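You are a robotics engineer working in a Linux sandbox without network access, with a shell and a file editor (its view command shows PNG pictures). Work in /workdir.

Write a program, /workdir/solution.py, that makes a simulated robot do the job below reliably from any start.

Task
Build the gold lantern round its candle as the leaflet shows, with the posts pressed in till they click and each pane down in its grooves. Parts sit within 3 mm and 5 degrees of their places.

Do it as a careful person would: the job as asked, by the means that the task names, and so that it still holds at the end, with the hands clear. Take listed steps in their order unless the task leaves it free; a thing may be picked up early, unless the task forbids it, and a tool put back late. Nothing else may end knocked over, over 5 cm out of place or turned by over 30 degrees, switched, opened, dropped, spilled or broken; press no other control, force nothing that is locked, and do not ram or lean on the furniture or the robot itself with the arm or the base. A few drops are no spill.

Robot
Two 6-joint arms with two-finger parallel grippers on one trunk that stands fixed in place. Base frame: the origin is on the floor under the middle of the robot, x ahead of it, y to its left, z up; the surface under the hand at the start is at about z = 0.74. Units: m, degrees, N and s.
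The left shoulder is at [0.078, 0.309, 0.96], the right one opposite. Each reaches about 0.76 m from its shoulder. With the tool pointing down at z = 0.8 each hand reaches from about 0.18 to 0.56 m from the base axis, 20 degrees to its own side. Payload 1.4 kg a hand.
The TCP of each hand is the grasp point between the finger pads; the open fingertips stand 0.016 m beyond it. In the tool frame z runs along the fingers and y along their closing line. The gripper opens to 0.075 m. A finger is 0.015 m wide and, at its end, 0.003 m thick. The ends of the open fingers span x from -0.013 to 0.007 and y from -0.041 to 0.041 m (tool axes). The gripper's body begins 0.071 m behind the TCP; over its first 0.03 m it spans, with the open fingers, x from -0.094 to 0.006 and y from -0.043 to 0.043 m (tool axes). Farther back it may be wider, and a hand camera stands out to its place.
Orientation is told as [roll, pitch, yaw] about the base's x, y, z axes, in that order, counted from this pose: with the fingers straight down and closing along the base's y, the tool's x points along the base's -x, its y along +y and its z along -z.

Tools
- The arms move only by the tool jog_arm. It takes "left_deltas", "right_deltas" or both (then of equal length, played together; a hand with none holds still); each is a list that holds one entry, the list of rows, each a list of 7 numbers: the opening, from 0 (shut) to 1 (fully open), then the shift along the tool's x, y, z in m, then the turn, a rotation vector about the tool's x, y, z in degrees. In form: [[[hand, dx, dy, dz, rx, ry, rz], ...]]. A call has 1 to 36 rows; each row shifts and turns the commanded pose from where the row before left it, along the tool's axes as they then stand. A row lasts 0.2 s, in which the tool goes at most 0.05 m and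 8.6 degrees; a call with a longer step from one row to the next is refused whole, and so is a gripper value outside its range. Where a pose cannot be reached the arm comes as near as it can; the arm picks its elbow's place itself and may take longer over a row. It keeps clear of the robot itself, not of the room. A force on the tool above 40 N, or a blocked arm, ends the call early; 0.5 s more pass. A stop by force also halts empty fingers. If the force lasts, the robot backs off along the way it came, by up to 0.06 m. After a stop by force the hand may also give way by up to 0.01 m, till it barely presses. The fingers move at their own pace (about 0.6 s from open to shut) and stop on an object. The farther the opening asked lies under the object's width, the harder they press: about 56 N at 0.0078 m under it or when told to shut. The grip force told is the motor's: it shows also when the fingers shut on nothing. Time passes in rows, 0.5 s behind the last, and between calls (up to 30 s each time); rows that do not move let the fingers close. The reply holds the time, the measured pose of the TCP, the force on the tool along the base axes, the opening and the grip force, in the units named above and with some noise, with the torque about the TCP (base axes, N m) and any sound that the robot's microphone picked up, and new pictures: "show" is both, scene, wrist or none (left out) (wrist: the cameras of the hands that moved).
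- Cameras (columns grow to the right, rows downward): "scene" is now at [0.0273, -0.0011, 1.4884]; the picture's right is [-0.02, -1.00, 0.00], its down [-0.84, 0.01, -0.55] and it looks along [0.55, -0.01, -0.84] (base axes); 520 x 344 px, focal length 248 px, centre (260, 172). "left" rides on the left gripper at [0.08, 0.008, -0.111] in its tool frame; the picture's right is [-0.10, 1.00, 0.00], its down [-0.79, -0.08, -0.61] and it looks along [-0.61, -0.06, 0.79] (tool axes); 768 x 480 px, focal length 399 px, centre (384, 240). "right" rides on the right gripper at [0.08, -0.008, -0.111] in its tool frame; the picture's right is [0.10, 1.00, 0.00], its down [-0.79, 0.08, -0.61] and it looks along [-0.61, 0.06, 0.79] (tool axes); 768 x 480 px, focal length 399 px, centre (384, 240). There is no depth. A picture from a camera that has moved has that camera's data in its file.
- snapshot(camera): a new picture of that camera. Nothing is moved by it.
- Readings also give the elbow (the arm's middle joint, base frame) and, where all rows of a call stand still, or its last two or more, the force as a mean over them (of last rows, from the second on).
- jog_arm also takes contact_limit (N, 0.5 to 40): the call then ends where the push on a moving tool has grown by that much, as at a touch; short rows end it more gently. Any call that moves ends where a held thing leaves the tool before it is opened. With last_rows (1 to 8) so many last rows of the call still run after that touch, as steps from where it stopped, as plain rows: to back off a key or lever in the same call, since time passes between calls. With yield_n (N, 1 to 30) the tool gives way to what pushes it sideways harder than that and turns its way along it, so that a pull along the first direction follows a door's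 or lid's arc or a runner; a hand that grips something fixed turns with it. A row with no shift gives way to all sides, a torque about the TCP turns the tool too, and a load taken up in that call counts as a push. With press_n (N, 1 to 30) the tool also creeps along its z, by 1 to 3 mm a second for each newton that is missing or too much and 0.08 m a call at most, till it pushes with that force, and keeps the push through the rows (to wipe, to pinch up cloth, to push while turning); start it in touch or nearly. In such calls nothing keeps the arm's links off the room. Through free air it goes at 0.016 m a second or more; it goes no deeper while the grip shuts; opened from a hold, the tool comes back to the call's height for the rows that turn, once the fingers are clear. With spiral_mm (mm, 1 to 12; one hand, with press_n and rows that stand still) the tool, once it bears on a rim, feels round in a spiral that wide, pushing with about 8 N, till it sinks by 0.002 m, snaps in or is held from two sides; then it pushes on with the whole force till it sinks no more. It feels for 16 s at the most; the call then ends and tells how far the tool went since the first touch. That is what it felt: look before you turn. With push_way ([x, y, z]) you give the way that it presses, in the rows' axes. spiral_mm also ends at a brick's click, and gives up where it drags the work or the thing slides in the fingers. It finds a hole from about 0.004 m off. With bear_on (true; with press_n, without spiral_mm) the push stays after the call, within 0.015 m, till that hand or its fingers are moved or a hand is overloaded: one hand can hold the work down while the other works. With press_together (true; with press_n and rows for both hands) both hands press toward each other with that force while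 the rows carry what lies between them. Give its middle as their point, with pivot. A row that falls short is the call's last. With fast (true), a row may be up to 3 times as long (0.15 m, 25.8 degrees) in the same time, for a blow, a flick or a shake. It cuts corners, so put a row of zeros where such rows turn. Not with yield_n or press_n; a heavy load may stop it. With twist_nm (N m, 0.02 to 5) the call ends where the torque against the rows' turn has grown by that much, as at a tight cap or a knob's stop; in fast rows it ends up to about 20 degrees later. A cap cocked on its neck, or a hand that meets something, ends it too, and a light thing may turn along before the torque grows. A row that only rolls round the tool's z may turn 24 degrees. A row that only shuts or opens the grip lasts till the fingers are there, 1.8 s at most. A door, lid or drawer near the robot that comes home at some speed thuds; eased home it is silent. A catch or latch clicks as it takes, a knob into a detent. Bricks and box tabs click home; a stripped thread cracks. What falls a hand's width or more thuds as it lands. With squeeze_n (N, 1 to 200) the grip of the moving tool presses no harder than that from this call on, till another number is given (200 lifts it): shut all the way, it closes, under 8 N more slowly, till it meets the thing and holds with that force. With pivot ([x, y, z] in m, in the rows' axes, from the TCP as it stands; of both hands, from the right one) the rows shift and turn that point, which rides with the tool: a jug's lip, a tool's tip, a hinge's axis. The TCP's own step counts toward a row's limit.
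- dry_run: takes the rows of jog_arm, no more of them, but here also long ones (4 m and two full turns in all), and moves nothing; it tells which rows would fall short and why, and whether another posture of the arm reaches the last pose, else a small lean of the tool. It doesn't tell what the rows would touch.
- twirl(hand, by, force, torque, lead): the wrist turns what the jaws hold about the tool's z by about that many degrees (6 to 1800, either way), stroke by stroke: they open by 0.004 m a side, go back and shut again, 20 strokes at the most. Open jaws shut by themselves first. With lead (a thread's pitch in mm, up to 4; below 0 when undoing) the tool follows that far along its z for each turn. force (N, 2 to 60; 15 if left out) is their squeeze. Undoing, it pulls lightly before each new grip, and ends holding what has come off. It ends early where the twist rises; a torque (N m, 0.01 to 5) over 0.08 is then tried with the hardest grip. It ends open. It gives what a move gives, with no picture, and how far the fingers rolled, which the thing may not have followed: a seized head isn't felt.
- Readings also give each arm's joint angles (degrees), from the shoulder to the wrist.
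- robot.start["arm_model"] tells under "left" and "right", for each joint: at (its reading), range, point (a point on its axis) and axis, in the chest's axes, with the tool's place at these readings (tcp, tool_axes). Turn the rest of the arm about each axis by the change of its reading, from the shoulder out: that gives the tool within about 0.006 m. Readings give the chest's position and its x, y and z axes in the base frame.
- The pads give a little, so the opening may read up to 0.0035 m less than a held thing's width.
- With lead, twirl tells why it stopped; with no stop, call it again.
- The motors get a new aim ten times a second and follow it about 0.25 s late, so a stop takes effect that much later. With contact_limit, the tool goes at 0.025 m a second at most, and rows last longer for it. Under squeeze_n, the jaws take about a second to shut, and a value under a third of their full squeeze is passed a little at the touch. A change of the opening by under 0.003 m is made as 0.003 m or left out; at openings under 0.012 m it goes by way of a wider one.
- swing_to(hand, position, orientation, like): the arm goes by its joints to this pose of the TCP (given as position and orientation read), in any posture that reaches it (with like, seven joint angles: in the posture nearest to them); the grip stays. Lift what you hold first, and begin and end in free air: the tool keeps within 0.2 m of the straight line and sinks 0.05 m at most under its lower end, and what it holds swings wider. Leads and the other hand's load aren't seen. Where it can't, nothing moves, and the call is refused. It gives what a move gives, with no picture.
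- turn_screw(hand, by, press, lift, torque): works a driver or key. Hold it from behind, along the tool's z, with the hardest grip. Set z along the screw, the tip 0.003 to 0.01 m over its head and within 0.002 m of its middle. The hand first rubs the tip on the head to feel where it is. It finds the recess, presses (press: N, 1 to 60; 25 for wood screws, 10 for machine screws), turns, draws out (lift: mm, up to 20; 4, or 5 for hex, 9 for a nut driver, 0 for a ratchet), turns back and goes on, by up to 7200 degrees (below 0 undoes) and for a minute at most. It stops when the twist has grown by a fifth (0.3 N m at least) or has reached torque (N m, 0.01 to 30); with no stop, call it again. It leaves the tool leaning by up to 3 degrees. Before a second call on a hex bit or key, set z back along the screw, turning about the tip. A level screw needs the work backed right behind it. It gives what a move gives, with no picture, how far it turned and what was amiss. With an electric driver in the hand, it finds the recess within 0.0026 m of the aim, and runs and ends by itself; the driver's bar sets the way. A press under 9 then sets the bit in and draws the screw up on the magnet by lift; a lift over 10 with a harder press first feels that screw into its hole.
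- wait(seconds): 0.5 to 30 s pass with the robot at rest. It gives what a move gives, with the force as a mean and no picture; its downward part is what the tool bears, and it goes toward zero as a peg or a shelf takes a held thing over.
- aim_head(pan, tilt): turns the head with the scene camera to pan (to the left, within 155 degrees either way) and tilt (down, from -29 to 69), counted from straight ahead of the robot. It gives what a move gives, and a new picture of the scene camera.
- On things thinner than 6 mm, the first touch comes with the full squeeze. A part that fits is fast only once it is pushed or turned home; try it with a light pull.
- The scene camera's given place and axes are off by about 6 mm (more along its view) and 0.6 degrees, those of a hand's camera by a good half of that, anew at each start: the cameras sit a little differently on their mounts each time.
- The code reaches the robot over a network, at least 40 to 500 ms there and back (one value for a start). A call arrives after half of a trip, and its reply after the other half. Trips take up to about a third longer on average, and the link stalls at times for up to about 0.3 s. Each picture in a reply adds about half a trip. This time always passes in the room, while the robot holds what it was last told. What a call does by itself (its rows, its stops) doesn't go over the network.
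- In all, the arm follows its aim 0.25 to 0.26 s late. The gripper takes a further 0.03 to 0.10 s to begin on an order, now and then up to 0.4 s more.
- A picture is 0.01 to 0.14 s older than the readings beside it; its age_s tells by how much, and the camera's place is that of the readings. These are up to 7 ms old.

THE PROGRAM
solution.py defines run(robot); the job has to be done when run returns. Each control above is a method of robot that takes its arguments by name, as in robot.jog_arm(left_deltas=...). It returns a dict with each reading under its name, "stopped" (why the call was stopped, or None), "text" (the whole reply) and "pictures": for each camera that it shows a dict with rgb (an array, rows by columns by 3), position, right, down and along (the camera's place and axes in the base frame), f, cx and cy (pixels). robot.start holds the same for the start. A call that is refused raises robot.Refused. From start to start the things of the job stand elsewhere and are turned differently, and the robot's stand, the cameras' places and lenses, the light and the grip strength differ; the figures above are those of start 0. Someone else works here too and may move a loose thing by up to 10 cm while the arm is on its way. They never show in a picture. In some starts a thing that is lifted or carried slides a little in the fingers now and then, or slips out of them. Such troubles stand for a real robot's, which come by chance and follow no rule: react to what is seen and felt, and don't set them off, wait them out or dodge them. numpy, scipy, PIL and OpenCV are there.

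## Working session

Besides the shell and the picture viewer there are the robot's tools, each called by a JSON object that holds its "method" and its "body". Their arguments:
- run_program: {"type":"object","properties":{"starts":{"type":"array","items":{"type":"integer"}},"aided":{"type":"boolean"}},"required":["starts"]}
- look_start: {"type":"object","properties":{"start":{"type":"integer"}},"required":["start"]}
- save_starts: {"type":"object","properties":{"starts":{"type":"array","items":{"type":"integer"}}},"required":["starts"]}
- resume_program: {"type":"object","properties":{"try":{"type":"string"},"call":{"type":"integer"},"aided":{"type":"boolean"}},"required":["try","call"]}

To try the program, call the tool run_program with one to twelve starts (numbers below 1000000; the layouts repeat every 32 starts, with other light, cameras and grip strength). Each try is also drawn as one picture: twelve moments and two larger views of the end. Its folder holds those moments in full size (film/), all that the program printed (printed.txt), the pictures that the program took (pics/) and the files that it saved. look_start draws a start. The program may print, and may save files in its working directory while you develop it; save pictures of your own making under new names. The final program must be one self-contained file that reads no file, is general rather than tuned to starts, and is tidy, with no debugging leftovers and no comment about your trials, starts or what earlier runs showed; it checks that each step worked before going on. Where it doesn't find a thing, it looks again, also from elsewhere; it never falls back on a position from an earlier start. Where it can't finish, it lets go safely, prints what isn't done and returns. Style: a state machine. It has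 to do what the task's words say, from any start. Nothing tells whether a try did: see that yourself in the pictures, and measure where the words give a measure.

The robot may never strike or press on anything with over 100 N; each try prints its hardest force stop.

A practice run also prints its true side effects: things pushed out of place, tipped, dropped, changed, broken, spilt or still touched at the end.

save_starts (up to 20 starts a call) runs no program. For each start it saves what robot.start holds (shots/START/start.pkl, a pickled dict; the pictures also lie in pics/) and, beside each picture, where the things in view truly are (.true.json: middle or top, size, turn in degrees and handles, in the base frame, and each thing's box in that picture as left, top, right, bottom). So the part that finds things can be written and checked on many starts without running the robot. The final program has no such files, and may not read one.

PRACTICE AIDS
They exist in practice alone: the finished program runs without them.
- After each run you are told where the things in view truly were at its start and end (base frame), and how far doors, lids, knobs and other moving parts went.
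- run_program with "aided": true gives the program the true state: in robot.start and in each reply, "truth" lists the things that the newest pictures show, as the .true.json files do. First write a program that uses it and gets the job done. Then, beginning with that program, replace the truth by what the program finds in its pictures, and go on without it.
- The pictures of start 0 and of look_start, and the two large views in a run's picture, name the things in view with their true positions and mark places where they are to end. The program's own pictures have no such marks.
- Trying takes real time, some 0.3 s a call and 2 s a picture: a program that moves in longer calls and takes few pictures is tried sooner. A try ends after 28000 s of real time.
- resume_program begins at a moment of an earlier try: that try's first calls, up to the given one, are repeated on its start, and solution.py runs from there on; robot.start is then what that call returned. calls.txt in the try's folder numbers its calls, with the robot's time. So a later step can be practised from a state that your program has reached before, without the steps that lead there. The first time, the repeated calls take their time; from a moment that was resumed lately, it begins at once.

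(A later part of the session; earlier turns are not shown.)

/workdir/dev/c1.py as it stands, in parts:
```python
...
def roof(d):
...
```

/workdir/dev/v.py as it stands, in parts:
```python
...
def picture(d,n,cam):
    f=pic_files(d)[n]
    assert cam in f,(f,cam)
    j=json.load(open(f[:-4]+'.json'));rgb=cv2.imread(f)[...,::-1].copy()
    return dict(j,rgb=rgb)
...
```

```bash
cd /workdir; cat src/00_*.py src/2[246]_*.py src/32_*.py
```

```text
import contextlib
import itertools

import cv2
import numpy as np
from scipy.sparse.csgraph import dijkstra
from scipy.spatial import ConvexHull
from scipy.spatial.distance import cdist
from scipy.spatial.transform import Rotation

TABLE = 0.74

def gripper_shape(side, opening):
    """A gripper in its tool frame. The left one mirrors the right one."""
    half, mirror = opening * 500, 1 if side == "right" else -1
    solids, edges = [block(50, 45, -101, -69, x=-44), block(4, 30, -70, -61, 1, -mirror * (half - 5))], []
    for sign in (-1, 1):
        def at(x, y, z):
            return x, sign * (y + half), z
        root = [at(6.8, 7.6, -12), at(6.8, 0.5, -12), at(-28, 0.6, -12), at(-28, 7.6, -12)]
        solids.append(hull(root + [at(x, y, 15.5) for x in (6.8, -4.6) for y in (0, 2.7)]))
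        solids.append(hull(root + [at(x, y, z) for x in (6.8, -62) for y in (3, 25) for z in (-51, -68)]))
        edges += [line(at(6.8, 2.65, 15.2), at(6.8, 7.6, -12), 2.8),
                  line(at(6.8, 7.6, -12), at(6.8, 22.7, -48), 3),
                  line(at(-4.6, 0, 15.2), at(-18.2, 0.1, 0), 2.4),
                  line(at(-18.2, 0.1, 0), at(-40.2, 1.6, -25), 3.5),
                  line(at(6.8, 0.5, 15.2), at(6.8, 2.2, 15.2), 0.5, 0.2),
                  line(at(6.8, 0, 15.2), at(-4.6, 0, 15.2), 3.3)]
    if opening > 0.05:
        edges.append(line((4.3, mirror * (28 - half), -61.3), (4.3, mirror * (14 - half), -61.3), 1.5))
    return Shape(solids), Shape([], edges)


def base_shape():
    side = [line((-63, 63, 19.8), (63, 63, 19.8), 4.5), line((-67.6, 67.6, 1.3), (67.6, 67.6, 1.3), 6),
            line((63, 63, 6), (63, 63, 19.8)), outline(corners(6.35, 6.35, 20, 48, 48), 3)]
    rings = [circle(24.85, 29, 36), circle(22.3, 29, 36), circle(24.9, 20, 36)]
    solids = [block(67.6, 67.6, 1, 5), block(63, 63, 5, 19.8), cylinder(24.85, 20, 29)]
    return Shape(solids, [fourfold(np.vstack(side))] + rings, warm=True)


def post_shape():
    """Its origin is at the shoulder, where the tenon begins."""
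    low, high, top = (corners(r, r, z, 5.75, 5.75) for r, z in ((3.25, 0), (3.25, 116), (2, 120)))
    ribs = [hull(np.array(low + high + top) @ rot(Z * 90 * k)) for k in range(4)]
    side = [line(low[k], high[k], 8, 3) for k in (1, 2, 3)]
    side += [line(a, b, 9, 1) for a, b in ((top[1], top[2]), (top[2], top[3]), (low[1], low[2]), (low[2], low[3]),
                                          (high[2], top[2]), ((-2.5, 5, 120), (2.5, 5, 120)))]
    side += [line((6, 6, -1), (6, 6, -10), 2.5), line((-4.2, 4.2, -13), (4.2, 4.2, -13), 2.5)]
    tenon = hull(corners(6, 6, 0) + corners(6, 6, -10) + corners(4.2, 4.2, -13))
    return Shape(ribs + [block(5, 5, 0, 120), tenon], [fourfold(np.vstack(side))], warm=True)


def pane_shape():
    """Its origin is at the middle of its lower edge, which runs along x."""
    def node(i, j):
        return 35.3 * i, 0, 3.2 + 37 * j
    wires = [line(node(i, 0), node(i, 3), 7, 4) for i in (-1, 1)]
    wires += [line(node(-1, j), node(1, j), 7, 4) for j in (0, 3)]
    wires += [line(node(i + 0.5, j + 0.5), node(i + a, j + b), 20, 7)
              for i in (-1, 0) for j in range(3) for a in (0, 1) for b in (0, 1)]
    wires = np.vstack(wires)

    def wire_flanks(eye):
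        way = np.cross(wires[:, 3:], eye - wires[:, :3])
        way = np.hstack([way / np.linalg.norm(way, axis=1)[:, None] * 0.00115, 0 * way])
        near = wires + [0, np.sign(eye[1]) * 0.0021, 0, 0, 0, 0]
        facing = abs(unit(eye - [0, 0, 0.06])[1]) > 0.2
        return np.vstack([near + way, near - way]) if facing else np.zeros((0, 6))
    return Shape([block(42.4, 2, 0, 117)], box_edges(42.4, 2, 0, 117, 4.5), wire_flanks)


def roof_shape():
    levels = [(63.1, 0), (63.6, 10.6), (30, 24), (10.9, 40)]
    side = [line((-a, a, z), (a, a, z), 5) for a, z in levels]
    side += [line((a, a, z), (b, b, w)) for (a, z), (b, w) in zip(levels, levels[1:])]
    rings = [corners(a, a, z) for a, z in levels]
    ball = np.vstack([round_points(13.6 * np.cos(k), 58.7 + 13.6 * np.sin(k), 8) for k in (-1.2, -0.4, 0.4, 1.2)])

    def ball_outline(eye):
        centre = Z * 0.0587
        way = unit(eye - centre)
        across = unit(np.cross(way, Z))
        R, ring = np.stack([across, np.cross(way, across), way]), circle(14.1, 0, 20)
        return np.hstack([ring[:, :3] @ R + centre, ring[:, 3:] @ R])
    solids = [hull(rings[0] + rings[1] + rings[2]), hull(rings[2] + rings[3]), hull(ball)]
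    return Shape(solids, [fourfold(np.vstack(side))], ball_outline, warm=True, faint=True)


def candle_shape():
    return Shape([cylinder(20, 0, 61.5), cylinder(3.5, 61.5, 80)], [circle(20, 0, 36), circle(20, 61.5, 36)],
                 lambda eye: np.vstack([flanks(20, 0, 61.5, eye), flanks(3, 63, 77, eye, 1.5)]))


def block_shape(half_x, half_y, height):
    return Shape([block(half_x, half_y, 0, height)], box_edges(half_x, half_y, 0, height, 6), warm=True)


SHAPES = {"base": base_shape(), "post": post_shape(), "pane": pane_shape(), "roof": roof_shape(),
          "candle": candle_shape(), "post block": block_shape(115, 28, 19.7),
          "pane block": block_shape(55, 95, 25.7)}


# --------------------------------------------------------------------------
# Bulk, for keeping clear: boxes for what stands, balls for what moves
# --------------------------------------------------------------------------
def lattice(xs, ys, zs):
    return np.array(list(itertools.product(xs, ys, zs)), float)


def border(half_x, half_y, z, step):
    points = corners(half_x, half_y, z)
    return np.vstack([line(a, b, step, 0)[:-1, :3] for a, b in zip(points, points[1:] + points[:1])]) * 1000


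def balls(*groups):
    """Rows of centre and radius in m, from groups of (points, radius) in mm."""
    rows = [np.c_[np.reshape(points, (-1, 3)), np.full(np.size(points) // 3, radius)] for points, radius in groups]
    return np.vstack(rows) / 1000


# Half length, half width, bottom, top and corner radius, in mm.
BOXES = {"base": [(68, 68, 0, 5, 0), (65, 65, 5, 20, 0), (25, 25, 20, 29, 25)],
         "candle": [(20, 20, 0, 62, 20), (4, 4, 62, 80, 4)],
         "post": [(9, 9, -13, 120, 0)],
         "pane": [(42.5, 2, 0, 117, 0)],
         "roof": [(63.5, 63.5, 0, 12, 0), (48, 48, 12, 22, 0), (28, 28, 22, 31, 0), (16, 16, 31, 41, 0),
                  (13, 13, 41, 72, 13)],
         "post block": [(115, 28, 0, 20, 0)],
         "pane block": [(55, 95, 0, 26, 0)],
         "leaflet": [(218, 31, 0, 302, 0)],
         "wall": [(2000, 500, 0, 2000, 0)],
         "platform": [(165, 440, -61, 20, 0), (35, 40, 20, 700, 30)]}
BALLS = {"base": balls((border(58, 58, 10, 17), 10)),
         "candle": balls((lattice([0], [0], (20, 45, 60)), 20), (round_points(16, 4, 8), 4)),
         "post": balls((lattice([0], [0], range(8, 115, 15)), 12), ((0, 0, -6), 7)),
         "pane": balls((border(40, 56, 0, 12)[:, [0, 2, 1]] + [0, 0, 58.5], 2.5),
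                       (lattice((-20, 0, 20), [0], (20, 45, 70)), 2.5)),
         "roof": balls((border(57, 57, 6, 15), 6), (lattice((-30, 0, 30), (-30, 0, 30), [12]), 12),
                       (lattice([0], [0], (30, 58.7)), 13.6)),
         "post block": balls((border(105, 18, 10, 18), 10)),
         "pane block": balls((border(42, 82, 13, 20), 13))}
PLATFORM, NEAREST_WALL, WALL_FACE = shift(z=0.85), 0.41, shift(y=0.5)
PLATFORM_SHAPE = Shape([block(150, 440, -100, 12)])
HAND_BALLS = balls((lattice((-79, -56, -33, -9), (-30, 0, 30), [-86]), 19), (lattice([-44], [0], (-120, -160)), 36),
                   ((84, 0, -122), 30), ((45, 0, -128), 20), ((12, 0, -122), 20))
FINGER_BALLS = balls(([(5.2, 1.4, 14), (-3.4, 1.4, 14)], 1.6), (lattice((4.5, -3, -11), [2.2], [5]), 2.4),
                     (lattice((3.8, -7, -18), [3], [-4]), 3.2), (lattice((3, -10, -24), [4], [-13]), 4.2),
                     (lattice((0, -16, -33), [7], [-25]), 7), (lattice((-3, -22, -42), [11], [-40]), 10),
                     (lattice((-6, -28, -50), [14], [-56]), 13))
LIMB_BALLS = {1: balls((lattice([0], [0], (70, 135, 200)), 42)),
              2: balls(((0, 0, 0), 55), (lattice([-60], [0], (45, 95, 145, 195, 245)), 38)),
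              3: balls(((0, 0, -65), 42), ((66, 0, -74), 38))}
LIMB_SHAPES = {1: Shape([block(40, 40, 0, 290)]), 2: Shape([block(36, 36, -10, 275, x=-55)]),
               3: Shape([block(40, 36, -105, 30), block(30, 30, -104, -44, x=66)]),
               6: Shape([block(34, 34, -195, -101, x=-44), block(50, 24, -145, -113, x=58)])}


def moved_balls(T, rows):
    """Balls carried by one pose or by many."""
    centres = rows[:, :3] @ np.swapaxes(T[..., :3, :3], -1, -2) + T[..., None, :3, 3]
    return np.concatenate([centres, np.broadcast_to(rows[:, 3:], centres.shape[:-1] + (1,))], -1)


def arm_balls(frames, opening, load=()):
    """The balls of an arm in many postures; load is given in the tool's frame."""
    finger = FINGER_BALLS + [0, opening / 2, 0, 0]
    hand = np.vstack([HAND_BALLS, finger, finger * [1, -1, 1, 1], *load])
    return np.concatenate([moved_balls(frames[:, link], rows) for link, rows in [*LIMB_BALLS.items(), (6, hand)]], 1)


def self_gaps(side, rows):
    """How far the hand, among an arm's balls, is from that arm's foot and upper arm."""
    hand = rows[..., sum(map(len, LIMB_BALLS.values())):, :]
    foot = np.broadcast_to(np.c_[arm_foot(side) - np.outer((0, 0.05), Z), (0.06, 0.06)], rows.shape[:-2] + (2, 4))
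    near = np.concatenate([foot, rows[..., :len(LIMB_BALLS[1]), :]], -2)
    spans = np.linalg.norm(hand[..., :, None, :3] - near[..., None, :, :3], axis=-1)
    return (spans - hand[..., :, None, 3] - near[..., None, :, 3]).min((-1, -2)) - 0.008


def shunned(rows):
    """An arm's balls as the other arm has to treat them: fewer, and larger."""
    rows = rows.reshape(-1, 4)
    return rows[(rows[:, 3] > 0.0095) | (rows[:, 3] < 0.002)] + [0, 0, 0, 0.024]


class Obstacles:
    """The table, things given as (kind, pose), and balls. For the arm of a given side, its own body counts too."""

    def __init__(self, things, other_balls=(), table=True, side=None):
        self.things, self.balls = things, other_balls
        self.floor, self.side = TABLE if table else 0.0, side

    def gaps(self, rows):
        """The least gap for each set of balls."""
        centres, radii = rows[..., :3], rows[..., 3]
        gaps = centres[..., 2] - self.floor
        for kind, T in self.things:
            local = (centres - T[:3, 3]) @ T[:3, :3] * 1000
            for half_x, half_y, low, high, radius in BOXES[kind]:
                x, y = np.abs(local[..., 0]) - half_x + radius, np.abs(local[..., 1]) - half_y + radius
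                flat = np.hypot(np.maximum(x, 0), np.maximum(y, 0)) + np.minimum(np.maximum(x, y), 0) - radius
                up = np.abs(local[..., 2] - (low + high) / 2) - (high - low) / 2
                gap = np.hypot(np.maximum(flat, 0), np.maximum(up, 0)) + np.minimum(np.maximum(flat, up), 0)
                gaps = np.minimum(gaps, gap / 1000)
        for ball in self.balls:
            gaps = np.minimum(gaps, np.sqrt(((centres - ball[:3]) ** 2).sum(-1)) - ball[3])
        return np.minimum((gaps - radii).min(-1), self_gaps(self.side, rows) if self.side else 1.0)


class Litter:
    """Where a lost thing may be: anywhere on the table, and higher up round a point.
    Gaps inside count for less, so that a route has to climb out steeply."""

    def __init__(self, point, higher):
        self.point, self.higher = point, higher

    def gaps(self, rows):
        near = ramp(np.linalg.norm(rows[..., :2] - self.point[:2], axis=-1) - rows[..., 3], 0.14, 0.1)
        gaps = (rows[..., 2] - rows[..., 3] - self.higher * near).min(-1) - TABLE - 0.115
        return np.maximum(gaps, 0.3 * gaps)


def body_gaps(side, q, opening):
    """How far commanded postures are from those that the robot refuses for its own body's sake."""
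    roots = balls((lattice([-82], np.array([-1, 1]) * (12 + opening * 500), [-61]), 16))
    body = Obstacles([("platform", PLATFORM)], table=False, side=side)
    return body.gaps(arm_balls(arm_frames(side, q), opening, [roots]))


# --------------------------------------------------------------------------
# Searching the whole table for a thing by its colours
# --------------------------------------------------------------------------
CELL = 0.004
SEARCH_X, SEARCH_Y = np.arange(0.2, 0.83, CELL), np.arange(-0.59, 0.59, CELL)
LEANING = pose(rot(-X * 27))


def colour_maps(view):
    """How much each pixel has the colour of each material, judged against the table."""
    spots = np.array([(x, y, TABLE) for x in np.arange(0.26, 0.62, 0.01) for y in np.arange(-0.4, 0.4, 0.01)])
    pixels = view.pixels(carry(inv(view.camera.pose()), spots))
    pixels = pixels[view.inside(pixels)]
    tints = sample(view.tints, pixels[None])[0] if len(pixels) > 50 else view.tints[::9, ::9].reshape(-1, 3)
    tints = tints[tints[:, 2] >= np.percentile(tints[:, 2], 90) - 0.9]
    table = np.median(tints[tints[:, 0] <= np.median(tints[:, 0])], 0)
    warm, rosy, light = cv2.split(view.tints - table)
    gold = ramp(rosy, -0.15, -0.3) * ramp(warm, 0.35, 0.6)
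    pink = ramp(rosy, 0.0, 0.08) * ramp(warm, 0.12, 0.28)
    wood = ramp(warm, 0.28, 0.42) * (1 - gold) * (1 - pink)
    cream = ramp(light, 0.15, 0.4) * ramp(warm, 0.08, 0.16) * ramp(warm, 0.5, 0.35)
    bare = ramp(np.abs(warm), 0.25, 0.15) * ramp(light, -0.9, -0.6)
    wax = ramp(light, -0.4, 0.0) * ramp(warm, 0.08, 0.16) * ramp(warm, 0.5, 0.35) * (1 - pink)
    paper = ramp(light, 0.1, 0.7) * ramp(warm, 0.5, 0.3)
    plain = ramp(light, -0.7, -0.5) * ramp(warm, -0.1, -0.05) * ramp(warm, 0.25, 0.2)
    glass = cv2.blur(ramp(rosy, 0.03, 0.09) * ramp(warm, 0.08, 0.15), (3, 3))
    bar = cv2.getStructuringElement(cv2.MORPH_ELLIPSE, (view.size[0] // 100 * 2 + 1,) * 2)
    return {"bluish": plain * np.clip((0.07 - warm) / 0.04, -1, 1), "tinted": ramp(warm, 0.15, 0.35),
            "gold": gold, "pink": pink, "wood": wood, "cream": cream, "wax": wax, "bare": bare, "paper": paper,
            "trellis": cv2.morphologyEx(glass, cv2.MORPH_CLOSE, bar)}


def colour_on_table(view, colour, xs, ys):
    spots = lattice(xs, ys, [TABLE]).reshape(len(xs), -1, 3)
    return sample(colour_maps(view)[colour], view.pixels(carry(inv(view.camera.pose()), spots)))


def table_edge(view):
    """How near the robot the table is seen to reach."""
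    xs = np.arange(0.36, 0.19, -0.003)
    bare = colour_on_table(view, "bare", xs, np.arange(-0.4, 0.4, 0.005)).mean(1)
    return xs[np.append(bare[:-1] > 0.2, False).argmin()]


def find_wall(view):
    """The wall on the left begins where the table's colour ends."""
    ys = np.arange(NEAREST_WALL, 0.7, 0.004)
    bluish = colour_on_table(view, "bluish", np.arange(0.25, 0.72, 0.01), ys).mean(0)
    return {"wall": shift(y=ys[np.cumsum(bluish).argmax()]) @ WALL_FACE}


def colour_pattern(kind):
    """Groups of points (mm) on and round a thing, each with a colour and a
    weight, which is negative where that colour should not be."""
    ball = lattice((-6, 6), (-6, 6), (58,))
    if kind == "base":
        return [("gold", 0.5, border(56, 56, 20, 28)), ("gold", 0.5, lattice((-30, 0, 30), (-30, 0, 30), (20,))),
                ("gold", -0.7, border(78, 78, 10, 30)), ("pink", -1.0, ball)]
    if kind == "roof":
        return [("gold", 0.6, border(54, 54, 12, 27)), ("pink", 0.4, ball), ("gold", -0.7, border(74, 74, 5, 30))]
    if kind == "candle":
        return [("cream", 1.0, np.vstack([round_points(11, z, 6) for z in (40, 60)])),
                ("cream", -1.0, round_points(45, 40, 16))]
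    if kind == "post":
        return [("gold", 1.0, lattice((0,), (0,), range(0, 121, 12))),
                ("gold", -0.9, lattice((-20, 20), (-20, 20), range(0, 121, 24)))]
    if kind == "pane":
        return [("pink", 1.0, lattice((-30, -10, 10, 30), (0,), range(12, 110, 19))),
                ("tinted", -0.7, lattice((-55, 55), (0,), range(0, 121, 24))),
                ("tinted", -0.3, lattice((-30, 0, 30), (0,), (-12, 130)))]
    half_x, half_y, height = {"post block": (115, 28, 20), "pane block": (55, 95, 26)}[kind]
    return [("tinted", 0.5, border(half_x - 8, half_y - 8, height, 25)),
            ("wood", 0.5, border(half_x - 8, half_y - 8, height, 25)),
            ("wood", -0.7, border(half_x + 12, half_y + 12, height / 2, 25))]


def colour_search(view, pattern, yaws, count):
    """The likeliest places on the table for a pattern: (score, x, y, yaw)."""
    maps, back, layers = colour_maps(view), inv(view.camera.pose()), {}
    pad = int(max(np.linalg.norm(points[:, :2], axis=1).max() for _, _, points in pattern) / 1000 / CELL) + 1
    rows, columns = len(SEARCH_X), len(SEARCH_Y)
    xs, ys = (axis[0] + CELL * np.arange(-pad, len(axis) + pad) for axis in (SEARCH_X, SEARCH_Y))
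    grid = np.stack(np.meshgrid(xs, ys, [TABLE], indexing="ij"), -1)[:, :, 0]
    scores = np.zeros((len(yaws), rows, columns), np.float32)
    for colour, weight, points in pattern:
        for point in points:
            key = colour, round(point[2] / 5) * 0.005
            if key not in layers:
                pixels = view.pixels(carry(back, grid + Z * key[1]))
                layers[key] = (sample(maps[colour], pixels) * view.inside(pixels)).astype(np.float32)
            for score, yaw in zip(scores, yaws):
                i, j = np.rint((rot(Z * yaw) @ point)[:2] / 1000 / CELL).astype(int) + pad
                score += layers[key][i:i + rows, j:j + columns] * (weight / len(points))
    found = []
    for _ in range(count):
        k, i, j = np.unravel_index(scores.argmax(), scores.shape)
        found.append((float(scores[k, i, j]), SEARCH_X[i], SEARCH_Y[j], yaws[k]))
        scores[:, max(i - 10, 0):i + 11, max(j - 10, 0):j + 11] = -1
    return found


def find_leaflet(view):
    """The leaflet as a fixture, if it shows."""
    def rim(half_width, low):
        points = np.vstack([lattice(range(-200, 201, 25), [0], [low]),
                            lattice((-half_width, half_width), [0], range(20, 280, 25))])
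        return carry(LEANING, points)

    picture = carry(LEANING, lattice((115, 140, 165), [0], (30, 55, 80)))
    pattern = [("paper", 1.0, rim(202, 8)), ("paper", -1.0, rim(224, -14)), ("gold", 0.3, picture)]
    return {"leaflet": standing(x, y, yaw, TABLE) @ LEANING @ shift(y=0.025)
            for score, x, y, yaw in colour_search(view, pattern, np.arange(-120, -59, 3), 1)
            if score > 0.45 and x > 0.48}
```

```bash
cd /workdir; head -20 src/10_*.py; python - <<'EOF'
import ast,tokenize,io
s=open('solution.py').read()
for t in tokenize.generate_tokens(io.StringIO(s).readline):
    if t.type==tokenize.COMMENT and '-----' not in t.string: print(t.start[0],t.string)
EOF
grep -n -i -E "start[s ]|trial|earlier|run[s ]|tuned|practice|debug|todo" solution.py | head -20; grep -n "print(" solution.py; cat src/52_*.py | head -150
```

```text
# --------------------------------------------------------------------------
# Rigid geometry. Poses are 4 x 4 matrices in metres; angles are in degrees.
# --------------------------------------------------------------------------
X, Y, Z = np.eye(3)


def rot(vector):
    """Rotation matrix of a rotation vector in degrees."""
    return cv2.Rodrigues(np.radians(np.asarray(vector, float)))[0]


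def rotvec(R):
    return Rotation.from_matrix(R).as_rotvec(degrees=True)


def pose(R=np.eye(3), t=(0, 0, 0)):
    T = np.eye(4)
    T[:3, :3], T[:3, 3] = R, t
    return T

14 # Rigid geometry. Poses are 4 x 4 matrices in metres; angles are in degrees.
108 # The arms' kinematics, for many postures at once
199 # Shapes: convex solids that hide things, and edges that show in pictures
368 # Bulk, for keeping clear: boxes for what stands, balls for what moves
385 # Half length, half width, bottom, top and corner radius, in mm.
495 # What is believed about the places of cameras, hands and things
601 # Pictures, and fitting the edges of known shapes to them
818 # Searching the whole table for a thing by its colours
933 # An arm: where it truly is, and how to move it
1111 # Routes through free air
1197 # The bench: all things, and keeping track of them
1399 # Choosing grips, a place to watch from, and a site for the base
1649 # Taking things and setting them in
1940 # What lies where the fingers cannot get round it is pressed on and slid away. A flat
1941 # pane is too wide for them: it is slid to a stop and tipped up against that.
2112 # Hunting for a thing that is lost, and may have fallen
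2114 # A thing's colour, the height of its middle, and points (mm) that fill its outline.
2283 # The state machine. Each state is a method that returns the next one.
318:    """Its origin is at the middle of its lower edge, which runs along x."""
573:            slope[:, self.slots.start + k] = [*D[:3, 3], D[2, 1], D[0, 2], D[1, 0]]
1040:            start = chain[-1]
1375:        before, trials = (dict(vars(thing)), self.belief.save()), []
1380:            trials.append((score + shown, (dict(vars(thing)), self.belief.save())))
1382:        merit, (attributes, state) = max([(needed, before)] + trials, key=lambda trial: trial[0])
1618:        swept = moved_balls(np.array([pose(t=way * part) @ start for part in np.linspace(0, 1, 8)]), BALLS[block.kind])
1994:    def legs(starts, ends):
1995:        steps = ends - starts
1997:        x, y, yaw = (starts[..., None, :] + steps[:, None] * np.linspace(0, 1, 9)[:, None]).reshape(-1, 3).T
2008:                      start + bench.random.normal(size=(250, 3)) * (0.05, 0.05, 25)])
2300:                print("Trouble:", trouble)
2396:        print("The lantern is built.")
2421:                    print("Trouble:", trouble)
2424:        print("Not done:", ", ".join(counts) or "the last check")
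2432:                print(f"The {thing.kind} has slipped out of the fingers.")
# --------------------------------------------------------------------------
# Choosing grips, a place to watch from, and a site for the base
# --------------------------------------------------------------------------
PAD, DEEP = shift(-0.002, 0, 0.007), shift(-0.0035, 0, 0.0025)
SOCKETS = [spin(90 * k) @ shift(0.048, 0.048, 0.02) for k in range(4)]
GROOVES = [spin(90 * k) @ shift(0, 0.048, 0.02) for k in range(4)]
CANDLE_PLACE, ROOF_PLACE = shift(z=0.02), shift(z=0.132)
POST_HEIGHT = 0.12
LEEWAY = 0.03
JOSTLED = doubt(0.5, 0, 0, 0.5)
WEIGHTS = {"base": 7.0, "roof": 2.3, "candle": 0.7, "post": 0.5, "pane": 0.6}


class Handling:
    """How a kind of thing is held. holds are (cost, tool pose in the thing's frame);
    the thing looks the same after a turn by period. Lengths are in m."""

    def __init__(self, holds, period, width, opening, back, lift, rise, push=0.0):
        self.costs, self.holds = (np.array(column) for column in zip(*holds))
        self.turns = turns(2, np.arange(0, 360, period))
        self.width, self.opening, self.back, self.lift, self.rise = width, opening, back, lift, rise
        self.push = push

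    def tools(self, T):
        """Tool poses for each hold and each turn, with the thing at T."""
        return T @ self.turns @ self.holds[:, None]


def holds(point, yaws, tilts, best_tilt, at=PAD):
    return [(abs(tilt - best_tilt) / 60, tool_pose(point, yaw, tilt) @ inv(at)) for yaw in yaws for tilt in tilts]


HANDLING = {
    "candle": Handling(holds((0, 0, 0.045), [0], range(0, 66, 8), 16), 15, 0.04, 0.075, 0.055, 0.02, 0.025),
    "post": Handling(holds((0, 0, 0.087), [0], range(8, 56, 6), 22), 90, 0.018, 0.042, 0.055, 0.026, 0.026, 36),
    "pane": Handling(holds((0, 0, 0.096), [0], range(-30, 46, 5), 20), 180, 0.004, 0.026, 0.047, 0.028, 0.132),
    "roof": Handling(holds((0, 0, 0.058), range(0, 90, 15), range(0, 46, 9), 18, DEEP), 90,
                     0.028, 0.06, 0.05, 0.02, 0.026),
    "base": Handling(holds((0, 0, 0.0225), range(0, 90, 15), range(0, 41, 8), 8, shift(0.004, 0, 0.016)), 90,
                     0.05, 0.075, 0.04, 0.008, 0.008),
}

FALLEN = {
    "candle": Handling(holds((0, 0, 0.04), [0], range(-176, 180, 8), 16), 15, 0.04, 0.07, 0.045, 0.02, 0.025),
    "post": Handling(holds((0, 0, 0.085), [0], range(-176, 180, 8), 22, shift(-0.002, 0, 0.012)),
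                     90, 0.018, 0.038, 0.04, 0.026, 0.026),
    "pane": Handling(holds((0, 0, 0.098), [0], range(-60, 61, 10), 10), 180, 0.004, 0.04, 0.04, 0.028, 0.132),
    "roof": Handling(holds((0, 0, 0.058), range(0, 90, 15), range(-18, 64, 9), 18), 90,
                     0.028, 0.06, 0.045, 0.02, 0.026),
}
ROOF_SLOPE = pose(rot(Y * 111.7), (0.0578, 0, 0.0078))
BY_THE_RIM = Handling([(abs(tilt) / 60, ROOF_SLOPE @ tool_pose((0, 0, 0), yaw, tilt))
                       for yaw in (-90, 90) for tilt in range(-15, 31, 15)], 90, 0.0105, 0.04, 0.05, 0.02, 0.02)
LYING = {"candle": pose(rot(Y * 90), (-0.03, 0, 0.02)), "post": pose(rot(Y * 90), (-0.055, 0, 0.009)),
         "pane": pose(rot(X * 90), (0, 0.058, 0.002))}
UPSET_ROOF = [pose(rot(Y * 133.1), (0.01, 0, 0.0537)), pose(rot(Y * 143), (0.01, 0, 0.0615)) @ spin(45)]
PROPPED_ROOF = about((0.063, 0, 0), pose(rot(Y * 48)))


def handling_of(thing):
    if isinstance(thing.parent, Arm):
        return thing.parent.handling
    if thing.kind == "roof" and lean_of(thing.pose()) > 85:
        return BY_THE_RIM
    return FALLEN.get(thing.kind, HANDLING[thing.kind]) if lean_of(thing.pose()) > 15 else HANDLING[thing.kind]


def lift_of(thing):
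    """How far a thing has to be lifted to come free."""
    handling = handling_of(thing)
    return handling.rise if getattr(thing.parent, "kind", None) == "base" else handling.lift


def ease(arm, handling, T, obstacles, lift, push=0.0):
    """For each hold and turn, from 1 down to 0 or less: how well the arm reaches a thing
    at T, pushes it down, lifts it and backs off from it, clear of the obstacles."""
    tools = handling.tools(T)
    flat = tools.reshape(-1, 4, 4)
    phases = np.stack([flat, flat @ shift(z=-handling.back), shift(z=lift) @ flat], 1)
    quality = np.full(len(flat), -1.0)
    near = joint_room(joint_angles(arm.side, flat)) > -7
    if near.any():
        q = arm.joints_for(phases[near].reshape(-1, 4, 4))
        gaps = np.minimum(obstacles.gaps(arm_balls(arm.frames(q), handling.opening)),
                          body_gaps(arm.side, q, handling.opening) - 0.002)
        quality[near] = np.minimum((joint_room(q) - 1) / 20, (gaps - 0.002) / 0.012).reshape(-1, 3).min(1)
        if push:
            q = arm.bent(q[::3], -Z * push)
            gaps = body_gaps(arm.side, q, handling.width)
            quality[near] = np.minimum(quality[near], np.minimum(joint_room(q) / 8, gaps / 0.015))
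    failures = sum((distance(phases, goal) < 0.03).any(1) for goal in arm.unreached)
    return (np.minimum(quality, 1) - 0.5 * failures).reshape(tools.shape[:2])


def strain(quality):
    return np.where(quality > 0, (1 - quality) ** 2 * 2, np.inf)


def best_grip(bench, thing, goal, arms):
    """The cheapest way to take a thing to a goal: (cost, arm, tool pose in the thing's frame)."""
    handling, options = handling_of(thing), []
    for arm in arms:
        here, there = (bench.obstacles(arm, without, other_arm=False) for without in ([thing], bench.family(thing)))
        take = strain(ease(arm, handling, thing.pose(), here, lift_of(thing)))
        leave = strain(ease(arm, handling, goal, there, handling.rise, handling.push)).min(1)
        costs = take + (leave + handling.costs)[:, None] + bench.whim(take.shape)
        hold, turn = np.unravel_index(costs.argmin(), costs.shape)
        options.append((costs[hold, turn], arm, handling.turns[turn] @ handling.holds[hold]))
    return min(options, key=lambda option: option[0])


def best_turn(bench, arm, thing, goal, handling):
    """Of the poses at the goal that look alike, the easiest for a held thing, and its cost."""
    held = Handling([(0, inv(thing.pose()) @ arm.pose())], 360 / len(handling.turns), handling.width,
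                    handling.opening, handling.back, handling.lift, handling.rise, handling.push)
    costs = strain(ease(arm, held, goal, bench.obstacles(arm, other_arm=False), held.rise, held.push) * 0.9 + 0.1)[0]
    costs = costs + 0.1 * distance(held.tools(goal)[0], arm.pose())
    return held.turns[costs.argmin()], costs.min()


def best_views(bench, arm, target, points, across=None, busy=None):
    """A few tool poses from which the arm's camera sees points round a target well, if
    possible at right angles to a direction. busy gives tool poses and the load of
    the other arm, the first of them as it will stand for the picture."""
    obstacles, other = bench.obstacles(arm, other_arm=busy is None), bench.other(arm)
    screens = [(thing.shape, thing.pose(), -0.001) for thing in bench.placed() if thing.parent is not other]
    screens.append((PLATFORM_SHAPE, PLATFORM, 0.0))
    frames = other.frames(other.joints() if busy is None else other.joints_for(busy[0]))
    if busy is not None:
        obstacles.balls = shunned(arm_balls(frames, 0.045, busy[1]))
    screens += [(shape, frames[0, link], 0.0) for link, shape in LIMB_SHAPES.items()]
    screens.append((gripper_shape(other.side, other.opening)[0], frames[0, 6], 0.0))
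    tools, merits = [], []
    for yaw, slope, span in itertools.product(range(-180, 180, 15), (16, 26, 37, 49, 62), (0.23, 0.28, 0.34, 0.42)):
        way = -tool_pose((0, 0, 0), yaw, 90 - slope)[:3, 2]
        T = tool_pose((0, 0, 0), yaw, 62 - slope)
        T[:3, 3] = target + way * span - T[:3, :3] @ arm.camera.local[:3, 3]
        tools.append(T)
        merits.append((1.15 - (0 if across is None else (way @ across) ** 2)) * np.cos(np.radians(slope - 20)) / span)
    tools, merits = np.array(tools), np.array(merits) / (1 + bench.whim(len(merits)))
    near = joint_room(joint_angles(arm.side, tools)) > 8
    tools, merits = tools[near], merits[near]
    q = arm.joints_for(tools)
    rows = arm_balls(arm.frames(q), FULL_OPENING)
    inside = (np.abs(rows[..., :2]) + rows[..., 3:] < np.maximum((0.58, 0.56), np.abs(target[:2]))).all((1, 2))
    gaps = np.min([layer.gaps(rows) for layer in [obstacles] + bench.litter(arm)], 0)
    free = inside & (joint_room(q) > 4) & (outreach(arm.frames(q)) > 0.1) & (gaps > 0.018)
    own, best = gripper_shape(arm.side, FULL_OPENING)[0], [(0.0, None)] * 4
    for merit, T in sorted(zip(merits[free], tools[free]), key=lambda pair: -pair[0]):
        if merit <= best[-1][0]:
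```

```bash
cd /workdir; python - <<'EOF'
f='src/00_head.py';s=open(f).read()
open(f,'w').write('''"""Builds the gold lantern on its base: the candle, four posts, four panes, and the roof.

Things are found by their colours in the scene camera. One running estimate of the things, the cameras
and the soft arms is then fitted to the edges in each picture. One hand sets a part in while the other
watches from the side. The state machine is Builder, at the end of this file.
"""
'''+s)
EOF
cat src/*.py > solution.py; python dev/lint.py solution.py; head -24 solution.py; md5sum solution.py; cp solution.py old/final_a.py; cp src/* old/s060/
```

```text
unused local colour_search score
unused arg loosen sigma
attrs never read {'key'}
triple blanks []
"""Builds the gold lantern on its base: the candle, four posts, four panes, and the roof.

Things are found by their colours in the scene camera. One running estimate of the things, the cameras
and the soft arms is then fitted to the edges in each picture. One hand sets a part in while the other
watches from the side. The state machine is Builder, at the end of this file.
"""
import contextlib
import itertools

import cv2
import numpy as np
from scipy.sparse.csgraph import dijkstra
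from scipy.spatial import ConvexHull
from scipy.spatial.distance import cdist
from scipy.spatial.transform import Rotation

TABLE = 0.74

# --------------------------------------------------------------------------
# Rigid geometry. Poses are 4 x 4 matrices in metres; angles are in degrees.
# --------------------------------------------------------------------------
X, Y, Z = np.eye(3)


c001b2bc8b7539d9c036e4d321a43bc0  solution.py
```

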